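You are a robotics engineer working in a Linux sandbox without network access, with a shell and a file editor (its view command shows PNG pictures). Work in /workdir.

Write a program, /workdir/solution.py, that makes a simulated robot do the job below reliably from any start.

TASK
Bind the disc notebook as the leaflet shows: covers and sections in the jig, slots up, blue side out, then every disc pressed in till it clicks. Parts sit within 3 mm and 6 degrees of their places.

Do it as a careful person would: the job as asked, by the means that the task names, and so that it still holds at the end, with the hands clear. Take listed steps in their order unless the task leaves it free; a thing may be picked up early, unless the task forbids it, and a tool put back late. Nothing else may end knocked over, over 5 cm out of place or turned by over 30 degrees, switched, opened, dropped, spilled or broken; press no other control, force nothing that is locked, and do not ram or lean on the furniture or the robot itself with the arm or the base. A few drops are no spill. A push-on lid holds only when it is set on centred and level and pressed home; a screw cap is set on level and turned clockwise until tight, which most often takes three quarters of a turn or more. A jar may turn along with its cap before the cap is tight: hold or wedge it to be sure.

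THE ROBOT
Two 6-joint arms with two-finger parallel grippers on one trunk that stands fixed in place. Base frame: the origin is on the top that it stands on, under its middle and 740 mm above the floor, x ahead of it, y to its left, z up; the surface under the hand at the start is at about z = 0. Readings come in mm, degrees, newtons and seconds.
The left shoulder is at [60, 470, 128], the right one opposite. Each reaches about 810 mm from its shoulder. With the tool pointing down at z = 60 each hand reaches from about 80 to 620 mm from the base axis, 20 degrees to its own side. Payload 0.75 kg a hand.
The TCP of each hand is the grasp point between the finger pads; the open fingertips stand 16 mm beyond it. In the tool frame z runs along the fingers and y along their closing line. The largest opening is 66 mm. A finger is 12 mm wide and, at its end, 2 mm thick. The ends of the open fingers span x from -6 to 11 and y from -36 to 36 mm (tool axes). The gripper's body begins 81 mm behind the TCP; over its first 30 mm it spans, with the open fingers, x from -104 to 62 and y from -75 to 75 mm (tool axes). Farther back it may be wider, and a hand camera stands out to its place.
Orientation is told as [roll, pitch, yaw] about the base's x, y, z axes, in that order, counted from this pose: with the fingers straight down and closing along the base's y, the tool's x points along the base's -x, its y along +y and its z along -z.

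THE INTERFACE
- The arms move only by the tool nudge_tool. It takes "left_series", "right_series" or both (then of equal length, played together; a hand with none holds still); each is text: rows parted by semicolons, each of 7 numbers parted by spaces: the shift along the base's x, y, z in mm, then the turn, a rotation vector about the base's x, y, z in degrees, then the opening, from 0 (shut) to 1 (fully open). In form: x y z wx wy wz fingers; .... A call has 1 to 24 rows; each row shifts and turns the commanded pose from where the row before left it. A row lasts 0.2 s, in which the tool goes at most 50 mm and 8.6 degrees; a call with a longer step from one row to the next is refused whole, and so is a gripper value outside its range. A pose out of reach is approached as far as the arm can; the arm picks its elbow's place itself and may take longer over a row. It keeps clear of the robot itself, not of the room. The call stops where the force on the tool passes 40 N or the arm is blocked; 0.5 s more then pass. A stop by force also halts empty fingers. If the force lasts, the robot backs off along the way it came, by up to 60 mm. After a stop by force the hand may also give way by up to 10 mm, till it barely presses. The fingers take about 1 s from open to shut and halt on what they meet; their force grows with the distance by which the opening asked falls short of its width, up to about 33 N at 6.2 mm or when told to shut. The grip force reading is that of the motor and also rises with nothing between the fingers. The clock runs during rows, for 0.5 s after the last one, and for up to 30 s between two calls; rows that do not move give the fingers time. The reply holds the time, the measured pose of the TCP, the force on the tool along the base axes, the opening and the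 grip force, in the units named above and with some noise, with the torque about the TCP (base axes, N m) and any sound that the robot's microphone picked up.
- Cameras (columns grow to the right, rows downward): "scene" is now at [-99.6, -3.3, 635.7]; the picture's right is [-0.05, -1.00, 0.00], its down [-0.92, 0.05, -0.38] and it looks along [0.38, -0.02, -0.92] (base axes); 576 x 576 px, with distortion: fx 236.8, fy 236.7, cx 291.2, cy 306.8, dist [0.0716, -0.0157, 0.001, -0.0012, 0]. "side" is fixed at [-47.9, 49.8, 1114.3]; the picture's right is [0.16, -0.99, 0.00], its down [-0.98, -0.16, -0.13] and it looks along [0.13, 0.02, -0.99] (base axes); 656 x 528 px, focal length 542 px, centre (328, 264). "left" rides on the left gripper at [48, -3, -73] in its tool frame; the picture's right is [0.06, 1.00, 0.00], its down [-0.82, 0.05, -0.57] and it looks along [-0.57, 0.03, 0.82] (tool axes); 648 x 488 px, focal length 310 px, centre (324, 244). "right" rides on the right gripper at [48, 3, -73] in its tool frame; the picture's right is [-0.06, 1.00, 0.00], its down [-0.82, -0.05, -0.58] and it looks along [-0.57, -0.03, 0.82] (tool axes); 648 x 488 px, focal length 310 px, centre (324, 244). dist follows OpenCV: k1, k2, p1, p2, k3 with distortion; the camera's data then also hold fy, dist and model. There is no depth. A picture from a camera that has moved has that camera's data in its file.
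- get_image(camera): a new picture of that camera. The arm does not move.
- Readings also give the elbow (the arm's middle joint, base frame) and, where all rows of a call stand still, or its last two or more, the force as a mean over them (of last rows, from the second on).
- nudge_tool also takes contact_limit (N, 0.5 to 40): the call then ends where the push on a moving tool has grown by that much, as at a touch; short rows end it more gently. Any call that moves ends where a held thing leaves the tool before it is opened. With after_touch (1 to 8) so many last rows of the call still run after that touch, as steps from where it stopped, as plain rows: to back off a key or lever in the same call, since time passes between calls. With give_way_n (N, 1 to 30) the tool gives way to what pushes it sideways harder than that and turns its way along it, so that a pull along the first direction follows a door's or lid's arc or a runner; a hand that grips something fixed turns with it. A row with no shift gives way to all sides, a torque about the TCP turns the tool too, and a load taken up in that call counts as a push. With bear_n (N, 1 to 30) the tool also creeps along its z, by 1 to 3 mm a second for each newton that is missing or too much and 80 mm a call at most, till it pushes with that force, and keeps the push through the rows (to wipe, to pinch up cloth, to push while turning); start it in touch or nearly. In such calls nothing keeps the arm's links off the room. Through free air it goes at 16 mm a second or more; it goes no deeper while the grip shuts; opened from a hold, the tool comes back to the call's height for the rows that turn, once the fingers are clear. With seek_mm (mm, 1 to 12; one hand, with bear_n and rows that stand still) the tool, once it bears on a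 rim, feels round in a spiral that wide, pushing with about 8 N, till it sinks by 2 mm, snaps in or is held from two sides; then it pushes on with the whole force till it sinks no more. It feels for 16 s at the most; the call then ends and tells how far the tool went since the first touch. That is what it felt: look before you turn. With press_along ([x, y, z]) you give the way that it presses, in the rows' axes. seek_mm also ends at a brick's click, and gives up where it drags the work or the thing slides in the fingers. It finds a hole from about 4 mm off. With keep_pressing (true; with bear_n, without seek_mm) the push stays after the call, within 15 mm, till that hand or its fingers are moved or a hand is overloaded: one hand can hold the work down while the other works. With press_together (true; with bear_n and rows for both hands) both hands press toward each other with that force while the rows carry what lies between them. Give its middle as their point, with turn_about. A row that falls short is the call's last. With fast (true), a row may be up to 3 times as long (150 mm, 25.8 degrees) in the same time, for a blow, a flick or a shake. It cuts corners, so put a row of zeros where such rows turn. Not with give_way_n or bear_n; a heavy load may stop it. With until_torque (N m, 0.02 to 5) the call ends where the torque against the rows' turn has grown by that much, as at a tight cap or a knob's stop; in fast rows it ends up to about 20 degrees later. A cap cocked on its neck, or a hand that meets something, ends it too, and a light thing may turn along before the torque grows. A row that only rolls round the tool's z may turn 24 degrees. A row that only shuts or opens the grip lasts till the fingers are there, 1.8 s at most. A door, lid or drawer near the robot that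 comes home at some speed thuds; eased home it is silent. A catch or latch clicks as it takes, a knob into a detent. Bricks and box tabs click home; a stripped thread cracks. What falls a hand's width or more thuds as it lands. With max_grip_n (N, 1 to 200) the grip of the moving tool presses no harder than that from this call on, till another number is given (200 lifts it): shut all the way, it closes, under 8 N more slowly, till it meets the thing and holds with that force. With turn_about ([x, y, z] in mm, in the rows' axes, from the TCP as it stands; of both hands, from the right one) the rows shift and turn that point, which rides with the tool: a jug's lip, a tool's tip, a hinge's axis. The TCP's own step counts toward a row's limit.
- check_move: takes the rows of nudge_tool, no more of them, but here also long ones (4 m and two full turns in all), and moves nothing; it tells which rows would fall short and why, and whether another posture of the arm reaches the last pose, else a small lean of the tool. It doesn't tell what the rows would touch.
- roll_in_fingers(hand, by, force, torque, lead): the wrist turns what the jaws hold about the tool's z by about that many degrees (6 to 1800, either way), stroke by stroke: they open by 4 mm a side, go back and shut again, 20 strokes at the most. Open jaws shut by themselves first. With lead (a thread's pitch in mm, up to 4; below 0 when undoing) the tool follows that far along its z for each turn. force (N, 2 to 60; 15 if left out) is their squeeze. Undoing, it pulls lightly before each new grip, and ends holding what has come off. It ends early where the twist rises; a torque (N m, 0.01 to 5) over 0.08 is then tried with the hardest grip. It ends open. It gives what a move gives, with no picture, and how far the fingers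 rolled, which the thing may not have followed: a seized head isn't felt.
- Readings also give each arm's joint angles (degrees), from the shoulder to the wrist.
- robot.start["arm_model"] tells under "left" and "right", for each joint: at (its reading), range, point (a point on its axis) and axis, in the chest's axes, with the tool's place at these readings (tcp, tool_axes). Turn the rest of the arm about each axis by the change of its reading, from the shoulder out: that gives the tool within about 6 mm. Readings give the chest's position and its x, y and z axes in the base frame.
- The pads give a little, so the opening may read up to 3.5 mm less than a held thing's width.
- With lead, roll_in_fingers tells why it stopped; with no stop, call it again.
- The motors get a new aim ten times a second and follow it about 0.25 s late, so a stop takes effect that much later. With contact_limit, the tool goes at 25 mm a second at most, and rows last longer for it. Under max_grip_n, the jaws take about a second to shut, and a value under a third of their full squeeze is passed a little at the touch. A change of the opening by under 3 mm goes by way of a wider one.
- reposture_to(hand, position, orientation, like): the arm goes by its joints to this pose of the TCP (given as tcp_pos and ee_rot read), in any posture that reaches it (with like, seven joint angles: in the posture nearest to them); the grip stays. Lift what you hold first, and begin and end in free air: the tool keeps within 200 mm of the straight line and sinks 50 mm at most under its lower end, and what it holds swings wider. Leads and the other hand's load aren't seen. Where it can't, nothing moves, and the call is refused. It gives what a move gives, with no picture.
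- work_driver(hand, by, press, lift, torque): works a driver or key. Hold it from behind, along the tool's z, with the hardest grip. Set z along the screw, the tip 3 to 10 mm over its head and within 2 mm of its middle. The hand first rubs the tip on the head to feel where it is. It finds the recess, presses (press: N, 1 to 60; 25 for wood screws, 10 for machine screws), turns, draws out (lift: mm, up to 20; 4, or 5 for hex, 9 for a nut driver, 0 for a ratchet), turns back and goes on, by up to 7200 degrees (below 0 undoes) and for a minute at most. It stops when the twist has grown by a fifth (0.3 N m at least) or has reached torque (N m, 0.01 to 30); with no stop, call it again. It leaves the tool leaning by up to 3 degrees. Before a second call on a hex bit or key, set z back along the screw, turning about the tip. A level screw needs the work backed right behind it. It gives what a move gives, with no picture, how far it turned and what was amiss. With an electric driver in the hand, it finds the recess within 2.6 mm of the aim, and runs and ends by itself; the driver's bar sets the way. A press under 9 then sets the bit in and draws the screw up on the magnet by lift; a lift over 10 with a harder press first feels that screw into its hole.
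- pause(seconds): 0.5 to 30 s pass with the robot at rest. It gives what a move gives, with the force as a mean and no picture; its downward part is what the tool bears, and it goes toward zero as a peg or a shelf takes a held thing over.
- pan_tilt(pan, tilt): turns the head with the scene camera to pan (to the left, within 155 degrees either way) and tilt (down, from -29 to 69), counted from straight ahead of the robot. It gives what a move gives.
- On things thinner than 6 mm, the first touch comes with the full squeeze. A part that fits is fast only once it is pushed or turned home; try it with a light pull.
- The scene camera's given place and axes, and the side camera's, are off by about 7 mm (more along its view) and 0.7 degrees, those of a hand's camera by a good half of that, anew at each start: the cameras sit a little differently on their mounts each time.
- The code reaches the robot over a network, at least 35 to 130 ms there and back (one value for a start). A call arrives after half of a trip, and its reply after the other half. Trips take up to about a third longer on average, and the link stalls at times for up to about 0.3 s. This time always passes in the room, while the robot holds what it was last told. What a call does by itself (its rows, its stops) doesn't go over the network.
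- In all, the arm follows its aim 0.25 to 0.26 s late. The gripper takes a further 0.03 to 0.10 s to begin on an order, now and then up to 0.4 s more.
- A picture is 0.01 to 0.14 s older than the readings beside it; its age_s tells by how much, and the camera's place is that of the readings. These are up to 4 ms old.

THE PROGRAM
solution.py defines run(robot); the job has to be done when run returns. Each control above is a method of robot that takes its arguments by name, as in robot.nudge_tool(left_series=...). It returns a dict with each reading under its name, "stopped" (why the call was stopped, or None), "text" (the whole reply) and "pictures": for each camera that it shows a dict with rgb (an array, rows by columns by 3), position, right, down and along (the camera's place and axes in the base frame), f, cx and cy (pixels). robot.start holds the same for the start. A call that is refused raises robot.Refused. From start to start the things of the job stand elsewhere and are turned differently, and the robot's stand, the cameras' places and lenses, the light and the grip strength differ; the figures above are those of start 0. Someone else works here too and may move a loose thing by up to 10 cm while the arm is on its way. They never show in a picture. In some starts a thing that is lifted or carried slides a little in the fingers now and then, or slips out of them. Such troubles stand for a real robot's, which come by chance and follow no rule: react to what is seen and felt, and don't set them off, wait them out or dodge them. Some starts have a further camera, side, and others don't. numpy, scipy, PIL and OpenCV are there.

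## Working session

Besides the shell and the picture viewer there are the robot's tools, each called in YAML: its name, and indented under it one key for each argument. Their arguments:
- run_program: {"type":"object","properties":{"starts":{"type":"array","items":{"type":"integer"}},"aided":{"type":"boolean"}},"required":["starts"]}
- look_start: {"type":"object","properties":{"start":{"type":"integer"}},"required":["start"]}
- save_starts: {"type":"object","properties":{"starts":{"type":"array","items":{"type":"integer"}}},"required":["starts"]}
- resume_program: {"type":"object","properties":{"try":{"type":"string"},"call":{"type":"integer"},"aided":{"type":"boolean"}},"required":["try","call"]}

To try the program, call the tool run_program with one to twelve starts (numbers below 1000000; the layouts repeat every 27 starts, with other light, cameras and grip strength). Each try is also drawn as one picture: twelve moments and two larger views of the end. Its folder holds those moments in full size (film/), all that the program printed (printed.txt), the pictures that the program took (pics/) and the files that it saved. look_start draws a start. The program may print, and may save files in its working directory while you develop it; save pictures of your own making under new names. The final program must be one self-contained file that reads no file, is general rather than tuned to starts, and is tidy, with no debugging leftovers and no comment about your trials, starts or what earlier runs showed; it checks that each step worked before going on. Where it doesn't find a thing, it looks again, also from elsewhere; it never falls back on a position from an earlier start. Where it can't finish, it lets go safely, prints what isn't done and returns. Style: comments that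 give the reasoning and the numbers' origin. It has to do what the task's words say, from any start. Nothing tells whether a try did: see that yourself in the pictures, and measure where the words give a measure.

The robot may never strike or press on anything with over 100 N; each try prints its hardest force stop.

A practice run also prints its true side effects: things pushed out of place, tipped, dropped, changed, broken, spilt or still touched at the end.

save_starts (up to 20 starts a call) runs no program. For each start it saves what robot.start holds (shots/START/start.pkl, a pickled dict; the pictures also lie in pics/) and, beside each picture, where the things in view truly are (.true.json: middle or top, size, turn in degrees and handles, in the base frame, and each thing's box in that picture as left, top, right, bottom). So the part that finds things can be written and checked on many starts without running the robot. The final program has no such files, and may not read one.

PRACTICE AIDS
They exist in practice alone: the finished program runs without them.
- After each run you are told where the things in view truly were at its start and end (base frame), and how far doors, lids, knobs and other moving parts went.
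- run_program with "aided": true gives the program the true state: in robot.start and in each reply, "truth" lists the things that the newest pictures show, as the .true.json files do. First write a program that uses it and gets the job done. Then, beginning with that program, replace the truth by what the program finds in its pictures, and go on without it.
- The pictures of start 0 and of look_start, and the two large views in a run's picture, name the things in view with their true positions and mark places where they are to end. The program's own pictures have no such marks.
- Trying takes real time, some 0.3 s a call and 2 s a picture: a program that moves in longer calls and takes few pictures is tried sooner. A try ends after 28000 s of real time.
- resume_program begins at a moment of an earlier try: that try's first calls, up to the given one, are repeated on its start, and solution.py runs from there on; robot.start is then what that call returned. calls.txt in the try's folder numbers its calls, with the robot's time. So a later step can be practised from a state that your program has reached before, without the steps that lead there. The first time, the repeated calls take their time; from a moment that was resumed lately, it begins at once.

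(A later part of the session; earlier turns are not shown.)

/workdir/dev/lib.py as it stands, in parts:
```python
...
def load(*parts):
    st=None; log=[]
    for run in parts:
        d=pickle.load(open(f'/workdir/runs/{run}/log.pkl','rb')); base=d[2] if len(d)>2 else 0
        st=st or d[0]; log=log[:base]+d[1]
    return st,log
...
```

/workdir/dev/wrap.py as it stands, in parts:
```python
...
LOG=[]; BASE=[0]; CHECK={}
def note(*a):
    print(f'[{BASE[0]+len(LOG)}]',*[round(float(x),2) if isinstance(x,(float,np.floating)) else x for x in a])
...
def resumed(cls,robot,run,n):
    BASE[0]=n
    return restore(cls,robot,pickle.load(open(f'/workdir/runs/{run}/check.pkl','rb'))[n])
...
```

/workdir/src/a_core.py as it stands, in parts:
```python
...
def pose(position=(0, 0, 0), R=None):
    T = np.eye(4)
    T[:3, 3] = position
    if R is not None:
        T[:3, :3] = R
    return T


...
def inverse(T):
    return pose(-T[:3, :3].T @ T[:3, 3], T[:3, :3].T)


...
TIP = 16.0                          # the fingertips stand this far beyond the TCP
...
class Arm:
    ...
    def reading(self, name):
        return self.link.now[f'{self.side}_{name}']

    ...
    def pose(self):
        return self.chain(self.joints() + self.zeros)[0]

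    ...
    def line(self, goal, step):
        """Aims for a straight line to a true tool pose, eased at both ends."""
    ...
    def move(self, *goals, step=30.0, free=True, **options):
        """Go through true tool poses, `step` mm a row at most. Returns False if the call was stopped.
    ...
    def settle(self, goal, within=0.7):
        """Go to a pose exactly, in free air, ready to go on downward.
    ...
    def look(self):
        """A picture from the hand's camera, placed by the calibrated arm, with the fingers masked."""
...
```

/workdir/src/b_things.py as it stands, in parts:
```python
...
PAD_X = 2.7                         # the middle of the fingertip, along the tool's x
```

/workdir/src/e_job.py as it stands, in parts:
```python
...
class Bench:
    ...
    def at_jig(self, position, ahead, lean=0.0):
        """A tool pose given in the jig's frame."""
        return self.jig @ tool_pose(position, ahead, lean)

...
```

```bash
cd /workdir; cat dev/wrap.py dev/lib.py dev/mk.sh dev/m1.py dev/mont.py; cat start0/pics/000_scene.true.json 2>/dev/null | head -50; ls start0/pics
```

```text
# ---- development wrapper
import pickle, os, time, traceback, sys
np.set_printoptions(precision=2,suppress=True,linewidth=200,floatmode='fixed')
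LOG=[]; BASE=[0]; CHECK={}
def note(*a):
    print(f'[{BASE[0]+len(LOG)}]',*[round(float(x),2) if isinstance(x,(float,np.floating)) else x for x in a])
class Logged:
    def __init__(s,robot): s._r=robot; s.start=robot.start; s.Refused=robot.Refused
    def __getattr__(s,name):
        def call(**k):
            try: r=getattr(s._r,name)(**k)
            except s.Refused as e:
                LOG.append((name,k,{'refused':str(e)})); note('REFUSED',name,e); raise
            LOG.append((name,k,r))
            if r.get('stopped'): note('STOP',r['stopped'])
            for line in r.get('text','').split('\n'):
                if any(w in line.lower() for w in('sound','heard','click','thud','short')): note('TEXT',line[:300])
            return r
        return call
def _plain(o): return pickle.dumps({k:v for k,v in vars(o).items() if k not in('link','arms')})
def checkpoint(b,name=''):
    n=BASE[0]+len(LOG); note('CHECKPOINT',name)
    CHECK[n]=(_plain(b),{s:_plain(a) for s,a in b.arms.items()},{k:v for k,v in b.link.now.items() if k!='pictures'})
def restore(cls,robot,state):
    b=cls.__new__(cls); b.link=Link(robot); b.link.now=state[2]; vars(b).update(pickle.loads(state[0])); b.arms={}
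    for s,d in state[1].items():
        a=b.arms[s]=Arm.__new__(Arm); a.link=b.link; vars(a).update(pickle.loads(d))
    return b
def resumed(cls,robot,run,n):
    BASE[0]=n
    return restore(cls,robot,pickle.load(open(f'/workdir/runs/{run}/check.pkl','rb'))[n])
def run(robot):
    r=Logged(robot)
    try: main(r)
    except Exception: traceback.print_exc(file=sys.stdout)
    finally:
        pickle.dump((robot.start,LOG,BASE[0]),open('log.pkl','wb')); pickle.dump(CHECK,open('check.pkl','wb'))
import sys,pickle,json,time,os,glob
exec(''.join(open(f).read() for f in sorted(glob.glob('/workdir/src/[a-y]_*.py'))))
np.set_printoptions(precision=2,suppress=True,linewidth=190,floatmode='fixed')
def truth(i):
    t={}
    for c in ['scene','side','left','right']:
        f=f'/workdir/shots/{i}/pics/000_{c}.true.json'
        if os.path.exists(f):
            for th in json.load(open(f))['things']: t[(th['name'],tuple(th['centre']))]=th
    return list(t.values())
class Fake:
    def __init__(s,st): s.start=st
def draw(view,items,s=2,pts=()):
    im=cv2.resize(view.rgb,None,fx=s,fy=s,interpolation=cv2.INTER_CUBIC)
    h=cv2.resize(view.hidden.astype(np.uint8),None,fx=s,fy=s); im[(cv2.dilate(h,np.ones((3,3)))-h)>0]=(255,0,255)
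    for it in items:
        _,px,_=it[0].outline(view,it[1],it[2] if len(it)>2 else ())
        for p in px: cv2.circle(im,tuple(np.round((p+.5)*s-.5).astype(int)),1,(0,255,0),-1)
    for p in pts: cv2.circle(im,tuple(np.round((view.project(np.array(p,float))+.5)*s-.5).astype(int)),2,(0,255,255),-1)
    return im
def save(ims,cols=2,f='/workdir/pics/z.png'):
    ims=list(ims); H=max(i.shape[0] for i in ims); W=max(i.shape[1] for i in ims)
    ims=[np.pad(i,((0,H-i.shape[0]),(0,W-i.shape[1]),(0,0))) for i in ims]
    ims+=[ims[0]*0]*(-len(ims)%cols)
    cv2.imwrite(f,np.vstack([np.hstack(ims[k:k+cols]) for k in range(0,len(ims),cols)])[...,::-1])
def load(*parts):
    st=None; log=[]
    for run in parts:
        d=pickle.load(open(f'/workdir/runs/{run}/log.pkl','rb')); base=d[2] if len(d)>2 else 0
        st=st or d[0]; log=log[:base]+d[1]
    return st,log
exec(open('/workdir/dev/wrap.py').read())
def state(run,n,cls=None):
    return restore(cls or Bench,Fake(None),pickle.load(open(f'/workdir/runs/{run}/check.pkl','rb'))[n])
def view_at(b,log,n):
    """view of call n (1-based) with the bench's calibration"""
    name,k,r=log[n-1]; b.link.now=[x[2] for x in log[:n] if 'left_tcp_pos' in x[2]][-1]
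    b.link.picture=lambda c:r['pictures'][c]
    return b.arms[k['camera']].look() if k['camera'] in b.arms else View(r['pictures'][k['camera']])
def pics_of(log,first=1,cam=None): return [i+1 for i,x in enumerate(log) if x[0]=='get_image' and i+1>=first and cam in(None,x[1]['camera'])]
#!/bin/bash
# usage: mk.sh main.py  -> development build in solution.py
cd /workdir; cat src/[a-y]_*.py dev/wrap.py $1 > solution.py; python3 -m py_compile solution.py
def tr(b,name,near=None):
    for t in LOG[-1][2].get('truth',[]):
        if name in t['name'] and (near is None or t['centre'][2]>near): note('   truth',t['name'],t['centre'],t['yaw'],t['tilt'],t['foot_top_z'])
def locate_disc(b,k,left):
    a=b.disc_arm; views=[]; S=b.stand@pose(POCKETS[k])
    s=np.sign(S[0,1])
    for side in (25,-25):
        S=b.stand@pose(POCKETS[k])
        a.move(S@tool_pose((side,s*22,100),(0,s))); views.append(a.look())
        b.stand,fit=find_stand(views[-1],left,(b.stand,20,9)); note('stand',b.stand[:2,3],yaw_of(b.stand),fit)
    others=[s for j in left if j!=k for s in placed(b.stand@pose(POCKETS[j]),DISC.solids)]+placed(b.stand,[box((-85,85),(-62,62),(0,24))])
    f=best_track([v.redness() for v in views],DISC,[b.stand@pose(POCKETS[k])],(5,5,2,0.01,4,3),(2,2,1,0,2,1),0.85,others=others,tries=10)
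    note(k,f.T[:3,3],yaw_of(f.T),gap(upright(0,0,0,yaw_of(f.T)),f.T)[3:],f.share); tr(b,'binding')
    return f.T,s
def main(robot):
    b=resumed(Bench,robot,'010_start0',244)
    o,a=b.sheet_arm,b.disc_arm
    def H(z): return b.at_jig((75,0,z-2),(0,-1))@pose((-PAD_X,0,-TIP))
    for z in (125,115,110,105,100,95,90,85,80,75):
        ok=a.move(H(z),step=3,free=False); note(z,(inverse(b.jig)@a.pose()@pose((PAD_X,0,TIP)))[:3,3]+(0,0,2),a.reading('contact_force'),a.reading('opening'),a.aim-a.joints()-a.bias)
        note([k for k in b.link.now if k not in robot.start])
        if z in (110,100,90,80) or not ok: o.look(); tr(b,'binding',60); tr(b,'blue'); tr(b,'white')
        if not ok: break
    a.move(H(120),step=5,free=False); note(a.reading('contact_force'))
    a.move(H(135),step=3,free=False); note((inverse(b.jig)@a.pose()@pose((PAD_X,0,TIP)))[:3,3]+(0,0,2),a.reading('contact_force')); o.look(); tr(b,'binding',60); tr(b,'cover'); tr(b,'section')
import sys
from PIL import Image, ImageDraw
def mont(files,out,cols=2,scale=1.0):
    ims=[Image.open(f).convert('RGB') for f in files]
    w=int(max(i.width for i in ims)*scale); h=int(max(i.height for i in ims)*scale)
    W=Image.new('RGB',(w*cols,h*((len(ims)+cols-1)//cols)))
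    for k,(i,f) in enumerate(zip(ims,files)):
        i=i.resize((int(i.width*scale),int(i.height*scale)),Image.LANCZOS)
        ImageDraw.Draw(i).text((3,3),f.split('/')[-1],fill=(255,255,0))
        W.paste(i,((k%cols)*w,(k//cols)*h))
    W.save(out)
if __name__=='__main__':
    mont(sys.argv[4:],sys.argv[1],int(sys.argv[2]),float(sys.argv[3]))
000_left.json
000_left.png
000_right.json
000_right.png
000_scene.json
000_scene.png
000_side.json
000_side.png
```

```bash
cd /workdir; ls runs/011_start0 runs/011_start0/film runs/011_start0/pics; cat runs/011_start0/printed.txt | cut -c1-220; python3 - <<'E'
import json
print(json.dumps(json.load(open('shots/0/pics/000_scene.true.json')))[:4000])
E
```

```text
runs/011_start0:
calls.txt
check.pkl
film
film.png
log.pkl
pics
printed.txt
solution.py

runs/011_start0/film:
00_330s.png
01_330s.png
02_348s.png
03_348s.png
04_367s.png
05_367s.png
06_388s.png
07_388s.png
08_409s.png
09_409s.png
10_411s.png
11_411s.png

runs/011_start0/pics:
287_left.json
287_left.png
291_left.json
291_left.png
294_left.json
294_left.png
297_left.json
297_left.png
300_left.json
300_left.png
305_left.json
305_left.png
[245] 125 [ 75.86   1.35 129.69] [4.2, 12.2, 3.6] 3.7 [ 0.05 -0.14  0.38  0.26 -0.01  0.07]
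[245] ["right joints allow a turn about the tool's z of"]
[246] 115 [ 75.21   1.85 122.77] [0.9, 3.9, 3.4] 3.7 [ 0.05  1.02 -0.31  0.18  0.44  0.03]
[246] ["right joints allow a turn about the tool's z of"]
[247] 110 [ 75.02   2.62 118.85] [-0.6, -1.9, 4.6] 3.7 [ 0.02  1.35  0.10  0.06 -0.10  0.01]
[247] ["right joints allow a turn about the tool's z of"]
[248]    truth binding disc [204.0, 26.0, 120.0] -90.0 4 [100.0, 139.0]
[248]    truth blue front cover [196.0, -50.0, 63.0] -90.0 3 [13.0, 113.0]
[248]    truth white leaf section [206.0, -49.0, 62.0] -90.0 3 [12.0, 112.0]
[249] 105 [ 75.40   2.58 118.59] [-2.4, -4.3, 11.8] 3.7 [-0.02  2.15  0.47  0.15 -0.43 -0.05]
[249] ["right joints allow a turn about the tool's z of"]
[250] 100 [ 75.55   2.46 118.52] [0.6, -1.2, 18.1] 3.7 [-0.03  2.41  0.96  0.18 -0.96 -0.07]
[250] ["right joints allow a turn about the tool's z of"]
[251]    truth binding disc [205.0, 26.0, 119.0] -90.0 4 [100.0, 138.0]
[251]    truth blue front cover [196.0, -49.0, 63.0] -90.0 3 [12.0, 113.0]
[251]    truth white leaf section [206.0, -49.0, 62.0] -90.0 3 [12.0, 112.0]
[252] 95 [ 75.55   2.01 118.49] [-0.4, -3.2, 22.2] 3.7 [-0.00  2.91  1.04  0.23 -1.10 -0.05]
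[252] ["right joints allow a turn about the tool's z of"]
[253] 90 [ 75.62   1.68 118.24] [0.6, -4.5, 27.0] 3.7 [ 0.03  3.30  1.29  0.23 -1.41 -0.03]
[253] ["right joints allow a turn about the tool's z of"]
[254]    truth binding disc [205.0, 26.0, 119.0] -90.0 3 [100.0, 138.0]
[254]    truth blue front cover [196.0, -49.0, 63.0] -90.0 3 [12.0, 113.0]
[254]    truth white leaf section [207.0, -49.0, 62.0] -90.0 3 [12.0, 112.0]
[255] 85 [ 75.65   1.53 118.22] [-0.4, -3.3, 31.0] 3.7 [ 0.04  3.92  1.15  0.25 -1.37 -0.13]
[255] ["right joints allow a turn about the tool's z of"]
[256] 80 [ 75.82   1.31 118.18] [0.0, -4.6, 35.8] 4.1 [ 0.06  4.32  1.41  0.25 -1.71 -0.12]
[256] ["right joints allow a turn about the tool's z of"]
[257]    truth binding disc [206.0, 26.0, 119.0] -90.0 3 [100.0, 138.0]
[257]    truth blue front cover [196.0, -49.0, 62.0] -90.0 3 [12.0, 113.0]
[257]    truth white leaf section [207.0, -49.0, 62.0] -90.0 3 [12.0, 112.0]
[258] 75 [ 75.89   0.96 118.03] [-1.1, -5.7, 39.7] 4.1 [ 0.06  4.77  1.56  0.34 -1.96 -0.14]
[258] ["right joints allow a turn about the tool's z of"]
[259] [-2.8, -9.5, -3.6]
[260] [ 74.89   1.94 145.32] [-3.3, -10.0, -3.4]
[261]    truth binding disc [205.0, 25.0, 147.0] -90.0 4 [128.0, 166.0]
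[261]    truth black back cover [217.0, -50.0, 62.0] -90.0 3 [12.0, 112.0]
[261]    truth blue front cover [196.0, -49.0, 62.0] -90.0 3 [12.0, 113.0]
[261]    truth yellow leaf section [212.0, -50.0, 62.0] -90.0 3 [12.0, 112.0]
[261]    truth white leaf section [206.0, -50.0, 62.0] -90.0 3 [12.0, 112.0]
[261]    truth pink leaf section [200.0, -50.0, 62.0] -90.0 3 [12.0, 112.0]
{"time_s": 0.0, "things": [{"name": "black back cover", "centre": [48.0, 201.0, 62.0], "size": [178.0, 2.0, 100.0], "yaw": -86.0, "tilt": 2, "foot_top_z": [12.0, 112.0], "box": [151, 333, 243, 352]}, {"name": "yellow leaf section", "centre": [94.0, 204.0, 62.0], "size": [178.0, 6.0, 100.0], "yaw": -86.0, "tilt": 0, "foot_top_z": [12.0, 112.0], "box": [154, 312, 242, 336]}, {"name": "white leaf section", "centre": [184.0, 210.0, 62.0], "size": [178.0, 6.0, 100.0], "yaw": -86.0, "tilt": 0, "foot_top_z": [12.0, 112.0], "box": [158, 278, 241, 303]}, {"name": "pink leaf section", "centre": [4.0, 198.0, 62.0], "size": [178.0, 6.0, 100.0], "yaw": -86.0, "tilt": 0, "foot_top_z": [12.0, 112.0], "box": [149, 350, 244, 370]}, {"name": "blue front cover", "centre": [140.0, 207.0, 62.0], "size": [178.0, 2.0, 100.0], "yaw": -86.0, "tilt": 2, "foot_top_z": [12.0, 112.0], "box": [156, 295, 241, 318]}, {"name": "binding disc", "centre": [72.0, -222.0, 32.0], "size": [5.0, 36.0, 36.0], "yaw": -111.0, "tilt": 4, "foot_top_z": [13.0, 51.0], "box": [365, 321, 372, 333]}, {"name": "binding disc", "centre": [58.0, -259.0, 32.0], "size": [5.0, 36.0, 36.0], "yaw": -111.0, "tilt": 4, "foot_top_z": [13.0, 51.0], "box": [381, 325, 388, 338]}, {"name": "binding disc", "centre": [43.0, -296.0, 32.0], "size": [5.0, 36.0, 36.0], "yaw": -111.0, "tilt": 4, "foot_top_z": [13.0, 51.0], "box": [396, 330, 404, 343]}, {"name": "binding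 disc", "centre": [29.0, -334.0, 32.0], "size": [5.0, 36.0, 36.0], "yaw": -111.0, "tilt": 4, "foot_top_z": [13.0, 51.0], "box": [413, 334, 420, 348]}, {"name": "binding disc", "centre": [130.0, -266.0, 32.0], "size": [5.0, 36.0, 36.0], "yaw": -111.0, "tilt": 4, "foot_top_z": [13.0, 51.0], "box": [378, 300, 384, 312]}, {"name": "binding disc", "centre": [116.0, -303.0, 32.0], "size": [5.0, 36.0, 36.0], "yaw": -111.0, "tilt": 4, "foot_top_z": [13.0, 51.0], "box": [392, 304, 400, 317]}, {"name": "binding disc", "centre": [101.0, -340.0, 32.0], "size": [5.0, 36.0, 36.0], "yaw": -111.0, "tilt": 4, "foot_top_z": [13.0, 51.0], "box": [407, 308, 416, 321]}, {"name": "disc notebook leaflet", "centre": [472.0, -106.0, 133.0], "size": [420.0, 193.0, 265.0], "yaw": -105.0, "tilt": 0, "foot_top_z": [0.0, 265.0], "box": [238, 105, 415, 251]}, {"name": "disc stand", "centre": [82.0, -290.0, 11.0], "size": [170.0, 124.0, 22.0], "yaw": -111.0, "tilt": 0, "foot_top_z": [0.0, 22.0], "box": [354, 296, 426, 357]}, {"name": "pen pot", "centre": [560.0, 470.0, 49.0], "size": [80.0, 80.0, 98.0], "yaw": -90.0, "tilt": 0, "foot_top_z": [0.0, 98.0], "box": [102, 166, 151, 213]}, {"name": "left clip", "centre": [539.0, -453.0, 64.0], "handles": [[539.0, -452.0, 50.0]], "moves": "turns", "axis": [0.98, 0.21, 0.0], "pivot": [540.0, -454.0, 78.0], "now": -0.0, "shut_open": [0.0, 100.0], "box": [412, 171, 425, 191]}]}
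```

View /workdir/start0/pics/000_scene.png

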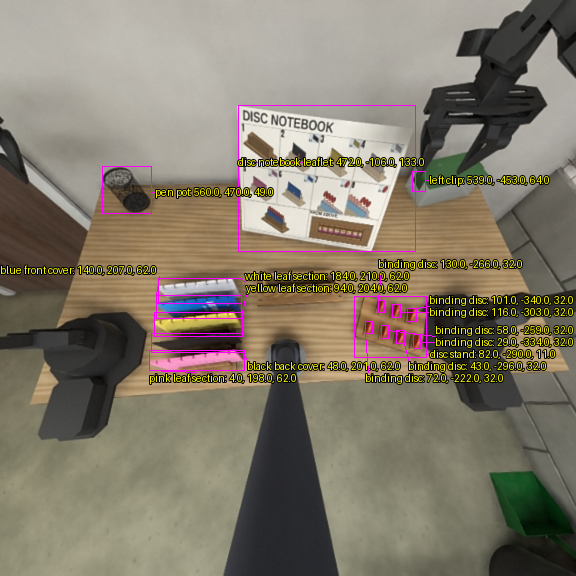

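```bash
cd /workdir; python3 dev/mont.py pics/z.png 2 1.2 runs/011_start0/pics/287_left.png runs/011_start0/pics/300_left.png runs/011_start0/pics/305_left.png runs/011_start0/film/07_388s.png; ls pics; ls runs/003_start12/pics runs/004_start0/pics | head -80
```

```text
hands.png
j1.png
j2.png
leaf0.png
m.png
m2.png
ov0.png
ov1.png
ov2.png
sides.png
z.png
z2.png
runs/003_start12/pics:
000_left.json
000_left.png
000_right.json
000_right.png
000_scene.json
000_scene.png
000_side.json
000_side.png

runs/004_start0/pics:
000_left.json
000_left.png
000_right.json
000_right.png
000_scene.json
000_scene.png
000_side.json
000_side.png
004_left.json
004_left.png
007_left.json
007_left.png
009_left.json
009_left.png
011_left.json
011_left.png
015_left.json
015_left.png
017_left.json
017_left.png
019_right.json
019_right.png
021_right.json
021_right.png
025_right.json
025_right.png
027_right.json
027_right.png
030_right.json
030_right.png
031_scene.json
031_scene.png
032_side.json
032_side.png
```

View /workdir/pics/z.png

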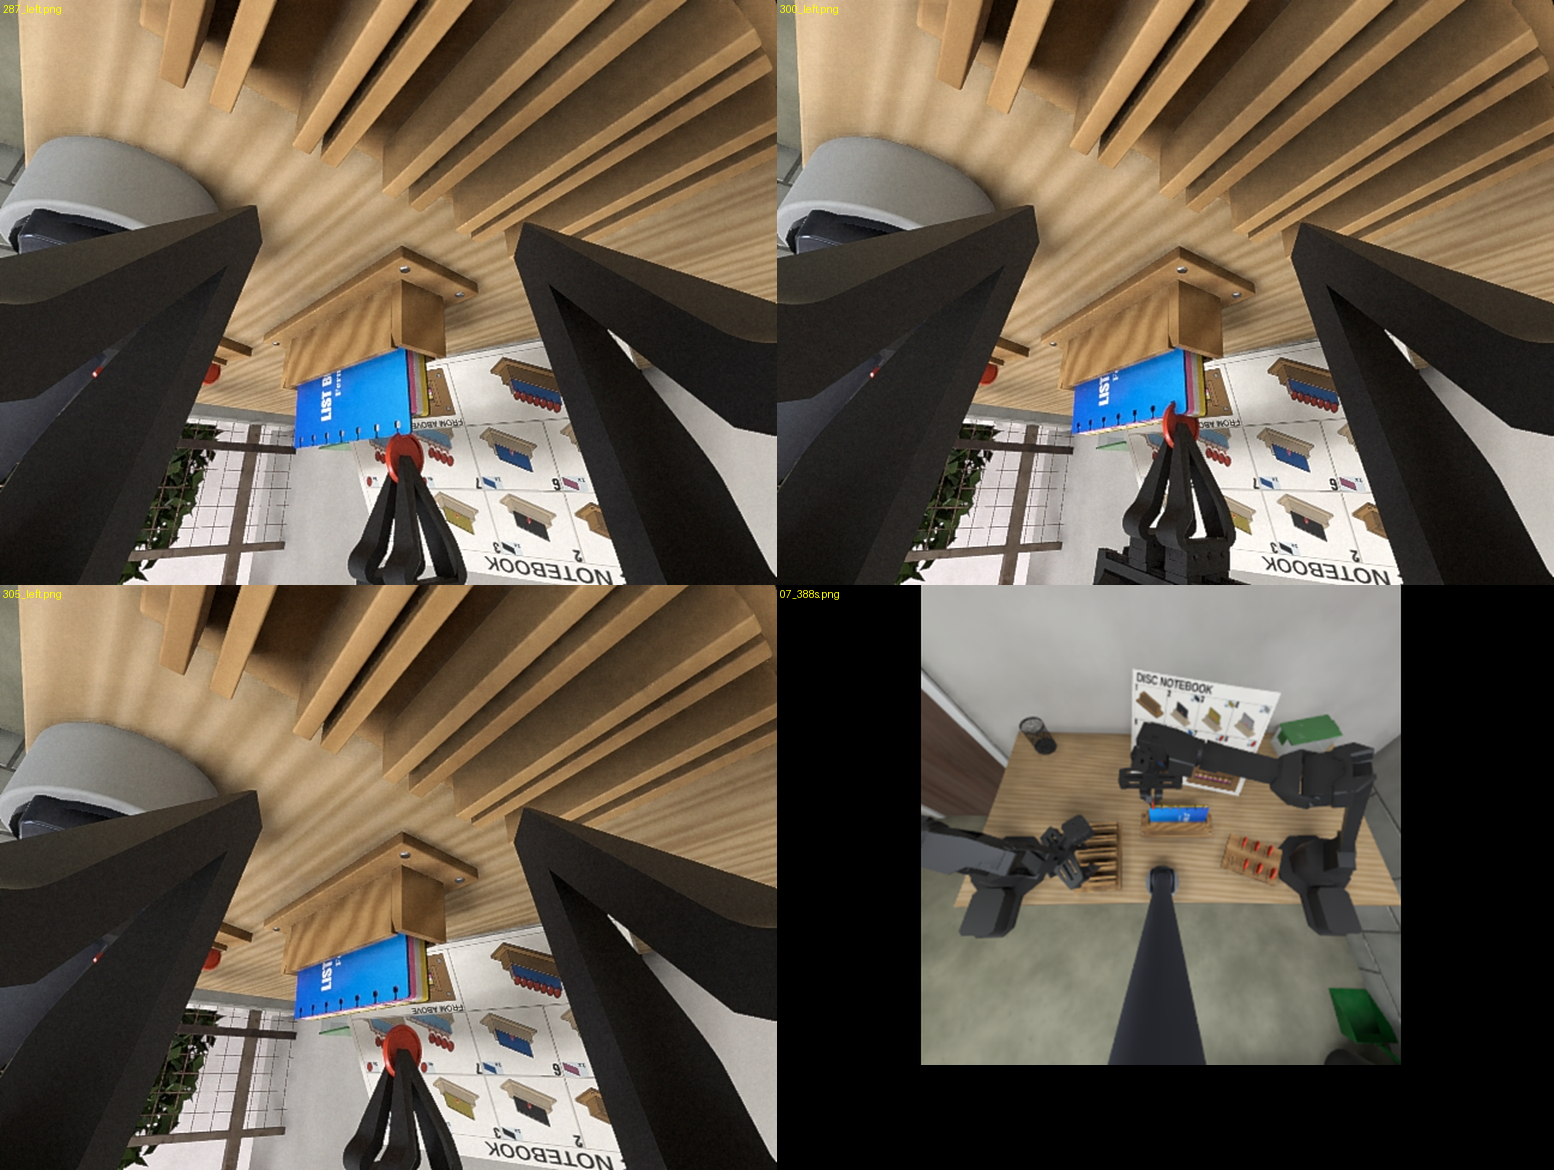

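View /workdir/runs/011_start0/film.png

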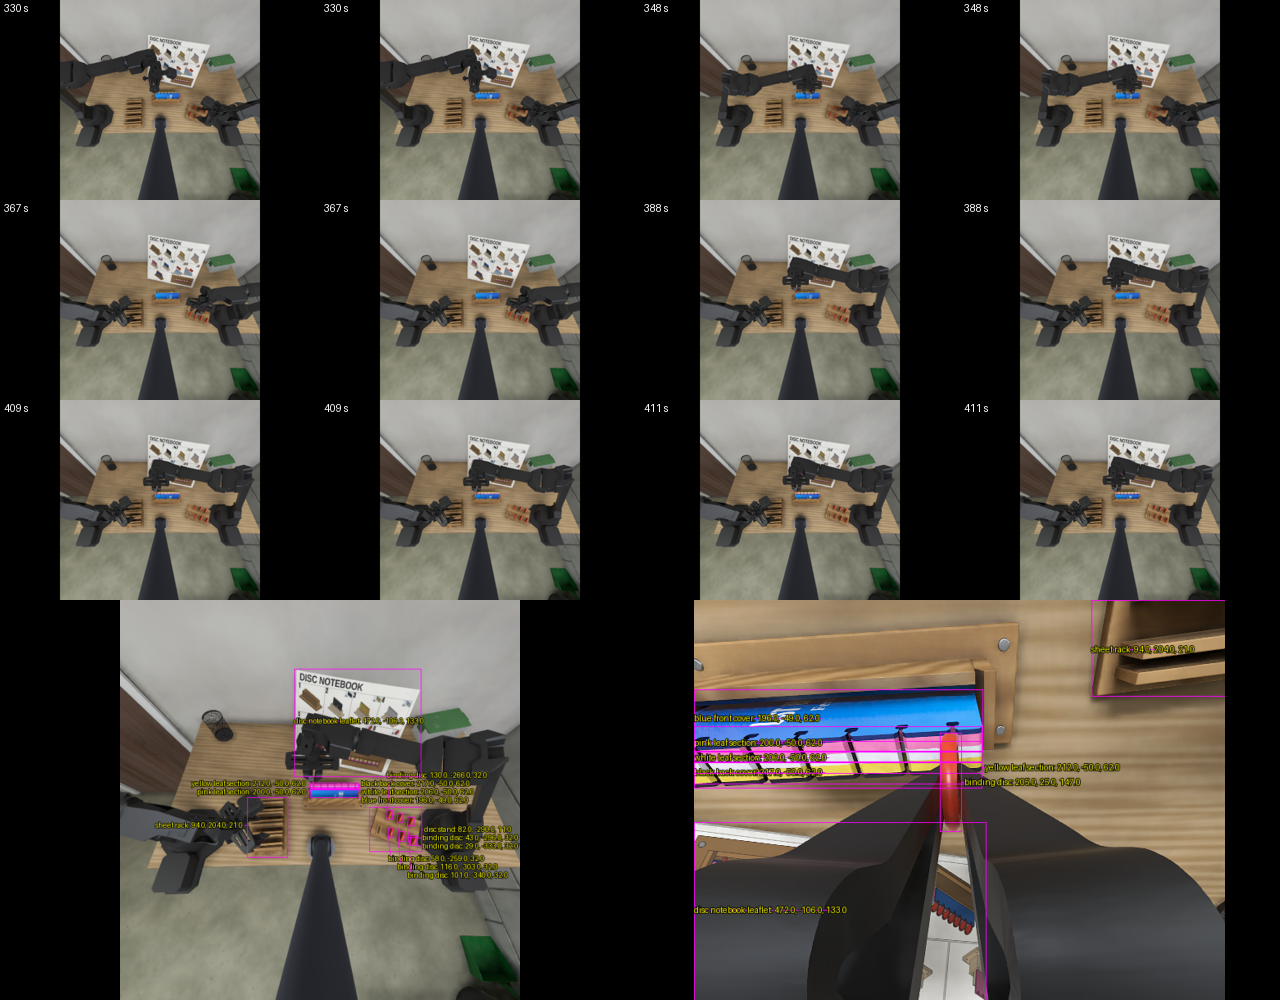

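View /workdir/pics/leaf0.png

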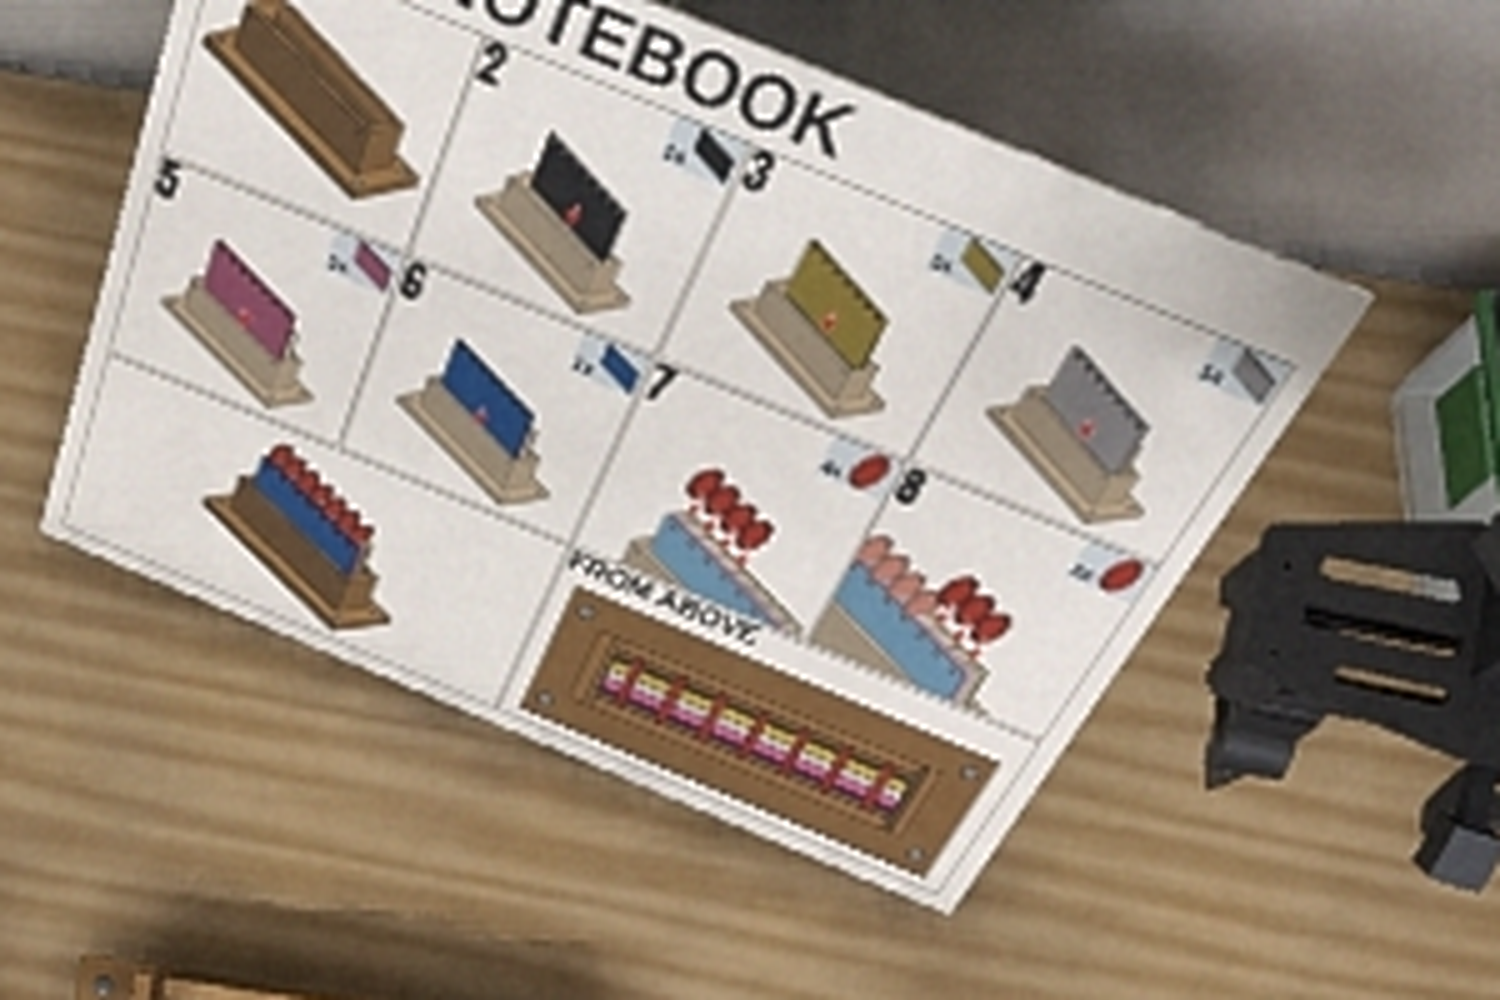

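```bash
cd /workdir; python3 - <<'E'
exec(open('dev/lib.py').read())
st,log=load('006_start0','009_start0','010_start0','011_start0')
print(log[257][2]['text'])
print(log[257][2].keys())
for i,x in enumerate(log):
    t=x[2].get('text','')
    for l in t.split('\n'):
        if not any(l.startswith(k) for k in ('time','left','right','chest','head')): print(i+1,x[0],l[:200]) if i>200 else None
E
```

```text
time_s: 405.5
left_tcp_pos: [51.8, 192.9, 119.4]
left_ee_rot: [-1.0, -26.3, -50.7]
left_contact_force: [0.4, 0.6, 0.1]
left_ft_torque: [0.03, 0.03, -0.02]
left_opening: 65.6
left_grip_force: 0.2
left_joint angles: [106.6, -21.5, 0.0, 137.3, -27.3, 51.2, 70.5]
left_elbow: [76.0, 521.9, 428.9]
right_tcp_pos: [212.9, 18.1, 134.2]
right_ee_rot: [0.5, -0.8, 2.2]
right_contact_force: [-1.1, -5.7, 39.7]
right_ft_torque: [-0.53, 0.3, 0.04]
right_opening: 4.1
right_grip_force: 33.1
right_joint angles: [72.8, 32.0, 0.0, 61.3, -0.5, 86.0, 70.6]
right_elbow: [122.1, -269.9, 351.1]
right joints allow a turn about the tool's z of: [100.0, -240.0]
chest position: [0.1, -0.0, 128.1]
chest axes: [[1.0, 0.0, 0.0003], [0.0, 1.0, 0.0001], [-0.0003, -0.0001, 1.0]]
head pan, tilt: [0.1, 68.1]
dict_keys(['stopped', 'text', 'time_s', 'left_tcp_pos', 'left_ee_rot', 'left_contact_force', 'left_ft_torque', 'left_opening', 'left_grip_force', 'left_joint angles', 'left_elbow', 'right_tcp_pos', 'right_ee_rot', 'right_contact_force', 'right_ft_torque', 'right_opening', 'right_grip_force', 'right_joint angles', 'right_elbow', "right joints allow a turn about the tool's z of", 'chest position', 'chest axes', 'head pan, tilt', 'truth', 'pictures'])
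205 get_image taken
207 get_image taken
210 get_image taken
212 get_image taken
221 get_image taken
224 get_image taken
226 get_image taken
229 get_image taken
231 get_image taken
235 get_image taken
238 get_image taken
243 get_image taken
244 get_image taken
248 get_image taken
251 get_image taken
254 get_image taken
257 get_image taken
261 get_image taken
```

```bash
cd /workdir; python3 - <<'E'
s=open('dev/wrap.py').read()
s=s.replace("if any(w in line.lower() for w in('sound','heard','click','thud','short')): note('TEXT',line[:300])","if line.strip() and not line.startswith(('time_s','left','right','chest','head','taken')): note('TEXT',line[:300])")
open('dev/wrap.py','w').write(s)
E
cat > dev/m1.py <<'E'
def tr(b,name,near=None):
    for t in LOG[-1][2].get('truth',[]):
        if name in t['name'] and (near is None or t['centre'][2]>near): note('   truth',t['name'],t['centre'],t['yaw'],t['tilt'],t['foot_top_z'])
def main(robot):
    b=resumed(Bench,robot,'010_start0',244)
    o,a=b.sheet_arm,b.disc_arm
    def H(z,y,x=75): return b.at_jig((x,y,z-2),(0,-1))@pose((-PAD_X,0,-TIP))
    def where(): return (inverse(b.jig)@a.pose()@pose((PAD_X,0,TIP)))[:3,3]+(0,0,2)
    for y in (-4,-7,-10):
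        a.settle(H(138,y))
        for z in (122,112,104,95,85):
            ok=a.move(H(z,y),step=3,free=False); note(y,z,where(),a.reading('contact_force'),a.reading('opening'))
        o.look(); tr(b,'binding',60); tr(b,'white')
        a.move(H(118,y),step=5,free=False)
        a.move(H(132,y),step=3,free=False); note('pull',where(),a.reading('contact_force'))
        if where()[2]<128: break
E
dev/mk.sh dev/m1.py
```

```text
(no output)
```

resume_program:
  try: "010_start0"
  call: 244
  aided: true

```text
start 0: the program ran to its end; ended at 462 s after 36 calls; force stops 0; side effects: db disc0 is still touched; picture: runs/012_start0/film.png
truly, at the start (base frame, mm): black back cover middle [48.0, 201.0, 62.0], turned -86.0 degrees; yellow leaf section middle [94.0, 204.0, 62.0], turned -86.0 degrees; white leaf section middle [184.0, 210.0, 62.0], turned -86.0 degrees; pink leaf section middle [4.0, 198.0, 62.0], turned -86.0 degrees; blue front cover middle [140.0, 207.0, 62.0], turned -86.0 degrees; binding disc middle [72.0, -222.0, 32.0], turned -111.0 degrees; binding disc middle [58.0, -259.0, 32.0], turned -111.0 degrees; binding disc middle [43.0, -296.0, 32.0], turned -111.0 degrees; binding disc middle [29.0, -334.0, 32.0], turned -111.0 degrees; binding disc middle [130.0, -266.0, 32.0], turned -111.0 degrees; binding disc middle [116.0, -303.0, 32.0], turned -111.0 degrees; binding disc middle [101.0, -340.0, 32.0], turned -111.0 degrees; disc notebook leaflet middle [472.0, -106.0, 133.0], turned -105.0 degrees; disc stand middle [82.0, -290.0, 11.0], turned -111.0 degrees; pen pot middle [560.0, 470.0, 49.0], turned -90.0 degrees; left clip middle [539.0, -453.0, 64.0], turned to -0.0 degrees (shut 0.0, open 100.0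)
truly, at the end (base frame, mm): black back cover middle [217.0, -50.0, 63.0], turned -90.0 degrees; yellow leaf section middle [213.0, -50.0, 63.0], turned -90.0 degrees; white leaf section middle [209.0, -51.0, 80.0], turned -90.0 degrees; pink leaf section middle [198.0, -50.0, 62.0], turned -90.0 degrees; blue front cover middle [194.0, -50.0, 62.0], turned -90.0 degrees; binding disc middle [215.0, 24.0, 138.0], turned -90.0 degrees; binding disc middle [58.0, -259.0, 32.0], turned -111.0 degrees; binding disc middle [43.0, -296.0, 32.0], turned -111.0 degrees; binding disc middle [29.0, -333.0, 32.0], turned -111.0 degrees; binding disc middle [130.0, -266.0, 32.0], turned -111.0 degrees; binding disc middle [116.0, -303.0, 32.0], turned -111.0 degrees; binding disc middle [101.0, -340.0, 32.0], turned -111.0 degrees; sheet rack middle [94.0, 204.0, 21.0], turned -86.0 degrees; disc notebook leaflet middle [472.0, -106.0, 133.0], turned -105.0 degrees; disc stand middle [82.0, -290.0, 11.0], turned -111.0 degrees
truly, parts that move: left clip turns from 0 (shut) to 100 (open) degrees: -0 at the start, -0 to -0 on the way, -0 at the end
[246] -4 122 [ 75.15  -3.58 126.79] [3.7, 8.8, 2.9] 3.7
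[247] TEXT heard: snap
[247] -4 112 [ 75.35  -2.29 118.54] [2.6, 6.5, 7.0] 3.7
[248] -4 104 [ 75.32  -2.54 118.59] [-1.6, -3.7, 13.0] 3.7
[249] -4 95 [ 75.47  -2.56 118.49] [-0.4, -2.5, 22.5] 3.7
[250] -4 85 [ 75.62  -2.62 118.49] [-0.5, -4.5, 31.2] 3.7
[251]    truth binding disc [209.0, 26.0, 119.0] -90.0 3 [100.0, 139.0]
[251]    truth white leaf section [207.0, -49.0, 62.0] -90.0 3 [12.0, 112.0]
[253] pull [ 74.32  -2.49 142.59] [-2.7, -11.8, -5.0]
[260] -7 122 [ 75.71  -4.90 126.87] [0.9, 10.9, 4.1] 3.7
[261] -7 112 [ 75.68  -3.92 119.86] [0.0, 8.1, 7.9] 3.7
[262] -7 104 [ 75.96  -3.74 119.01] [-0.6, 1.9, 16.3] 3.7
[263] -7 95 [ 76.00  -3.68 118.91] [-2.4, -1.6, 22.8] 3.7
[264] -7 85 [ 76.15  -3.74 118.81] [-3.5, -3.8, 31.8] 4.1
[265]    truth binding disc [211.0, 26.0, 120.0] -90.0 4 [101.0, 139.0]
[265]    truth white leaf section [207.0, -49.0, 63.0] -90.0 4 [12.0, 114.0]
[267] pull [ 74.42  -5.26 139.83] [-4.9, -9.6, -3.6]
[273] -10 122 [ 76.73  -9.61 135.78] [-0.8, 9.8, 10.4] 3.7
[274] -10 112 [ 77.98  -9.15 132.59] [-1.4, 6.3, 13.5] 4.1
[275] -10 104 [ 78.91  -9.08 130.10] [-2.3, 3.9, 23.2] 4.1
[276] -10 95 [ 79.40  -9.09 128.97] [-1.8, 3.3, 31.5] 4.4
[277] -10 85 [ 79.71  -9.03 128.15] [-3.8, -0.8, 39.3] 4.4
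[278]    truth binding disc [215.0, 30.0, 129.0] -90.0 7 [109.0, 149.0]
[278]    truth white leaf section [209.0, -48.0, 75.0] -90.0 7 [21.0, 130.0]
[280] pull [ 73.84  -8.82 136.59] [-5.4, -11.4, -5.9]
```

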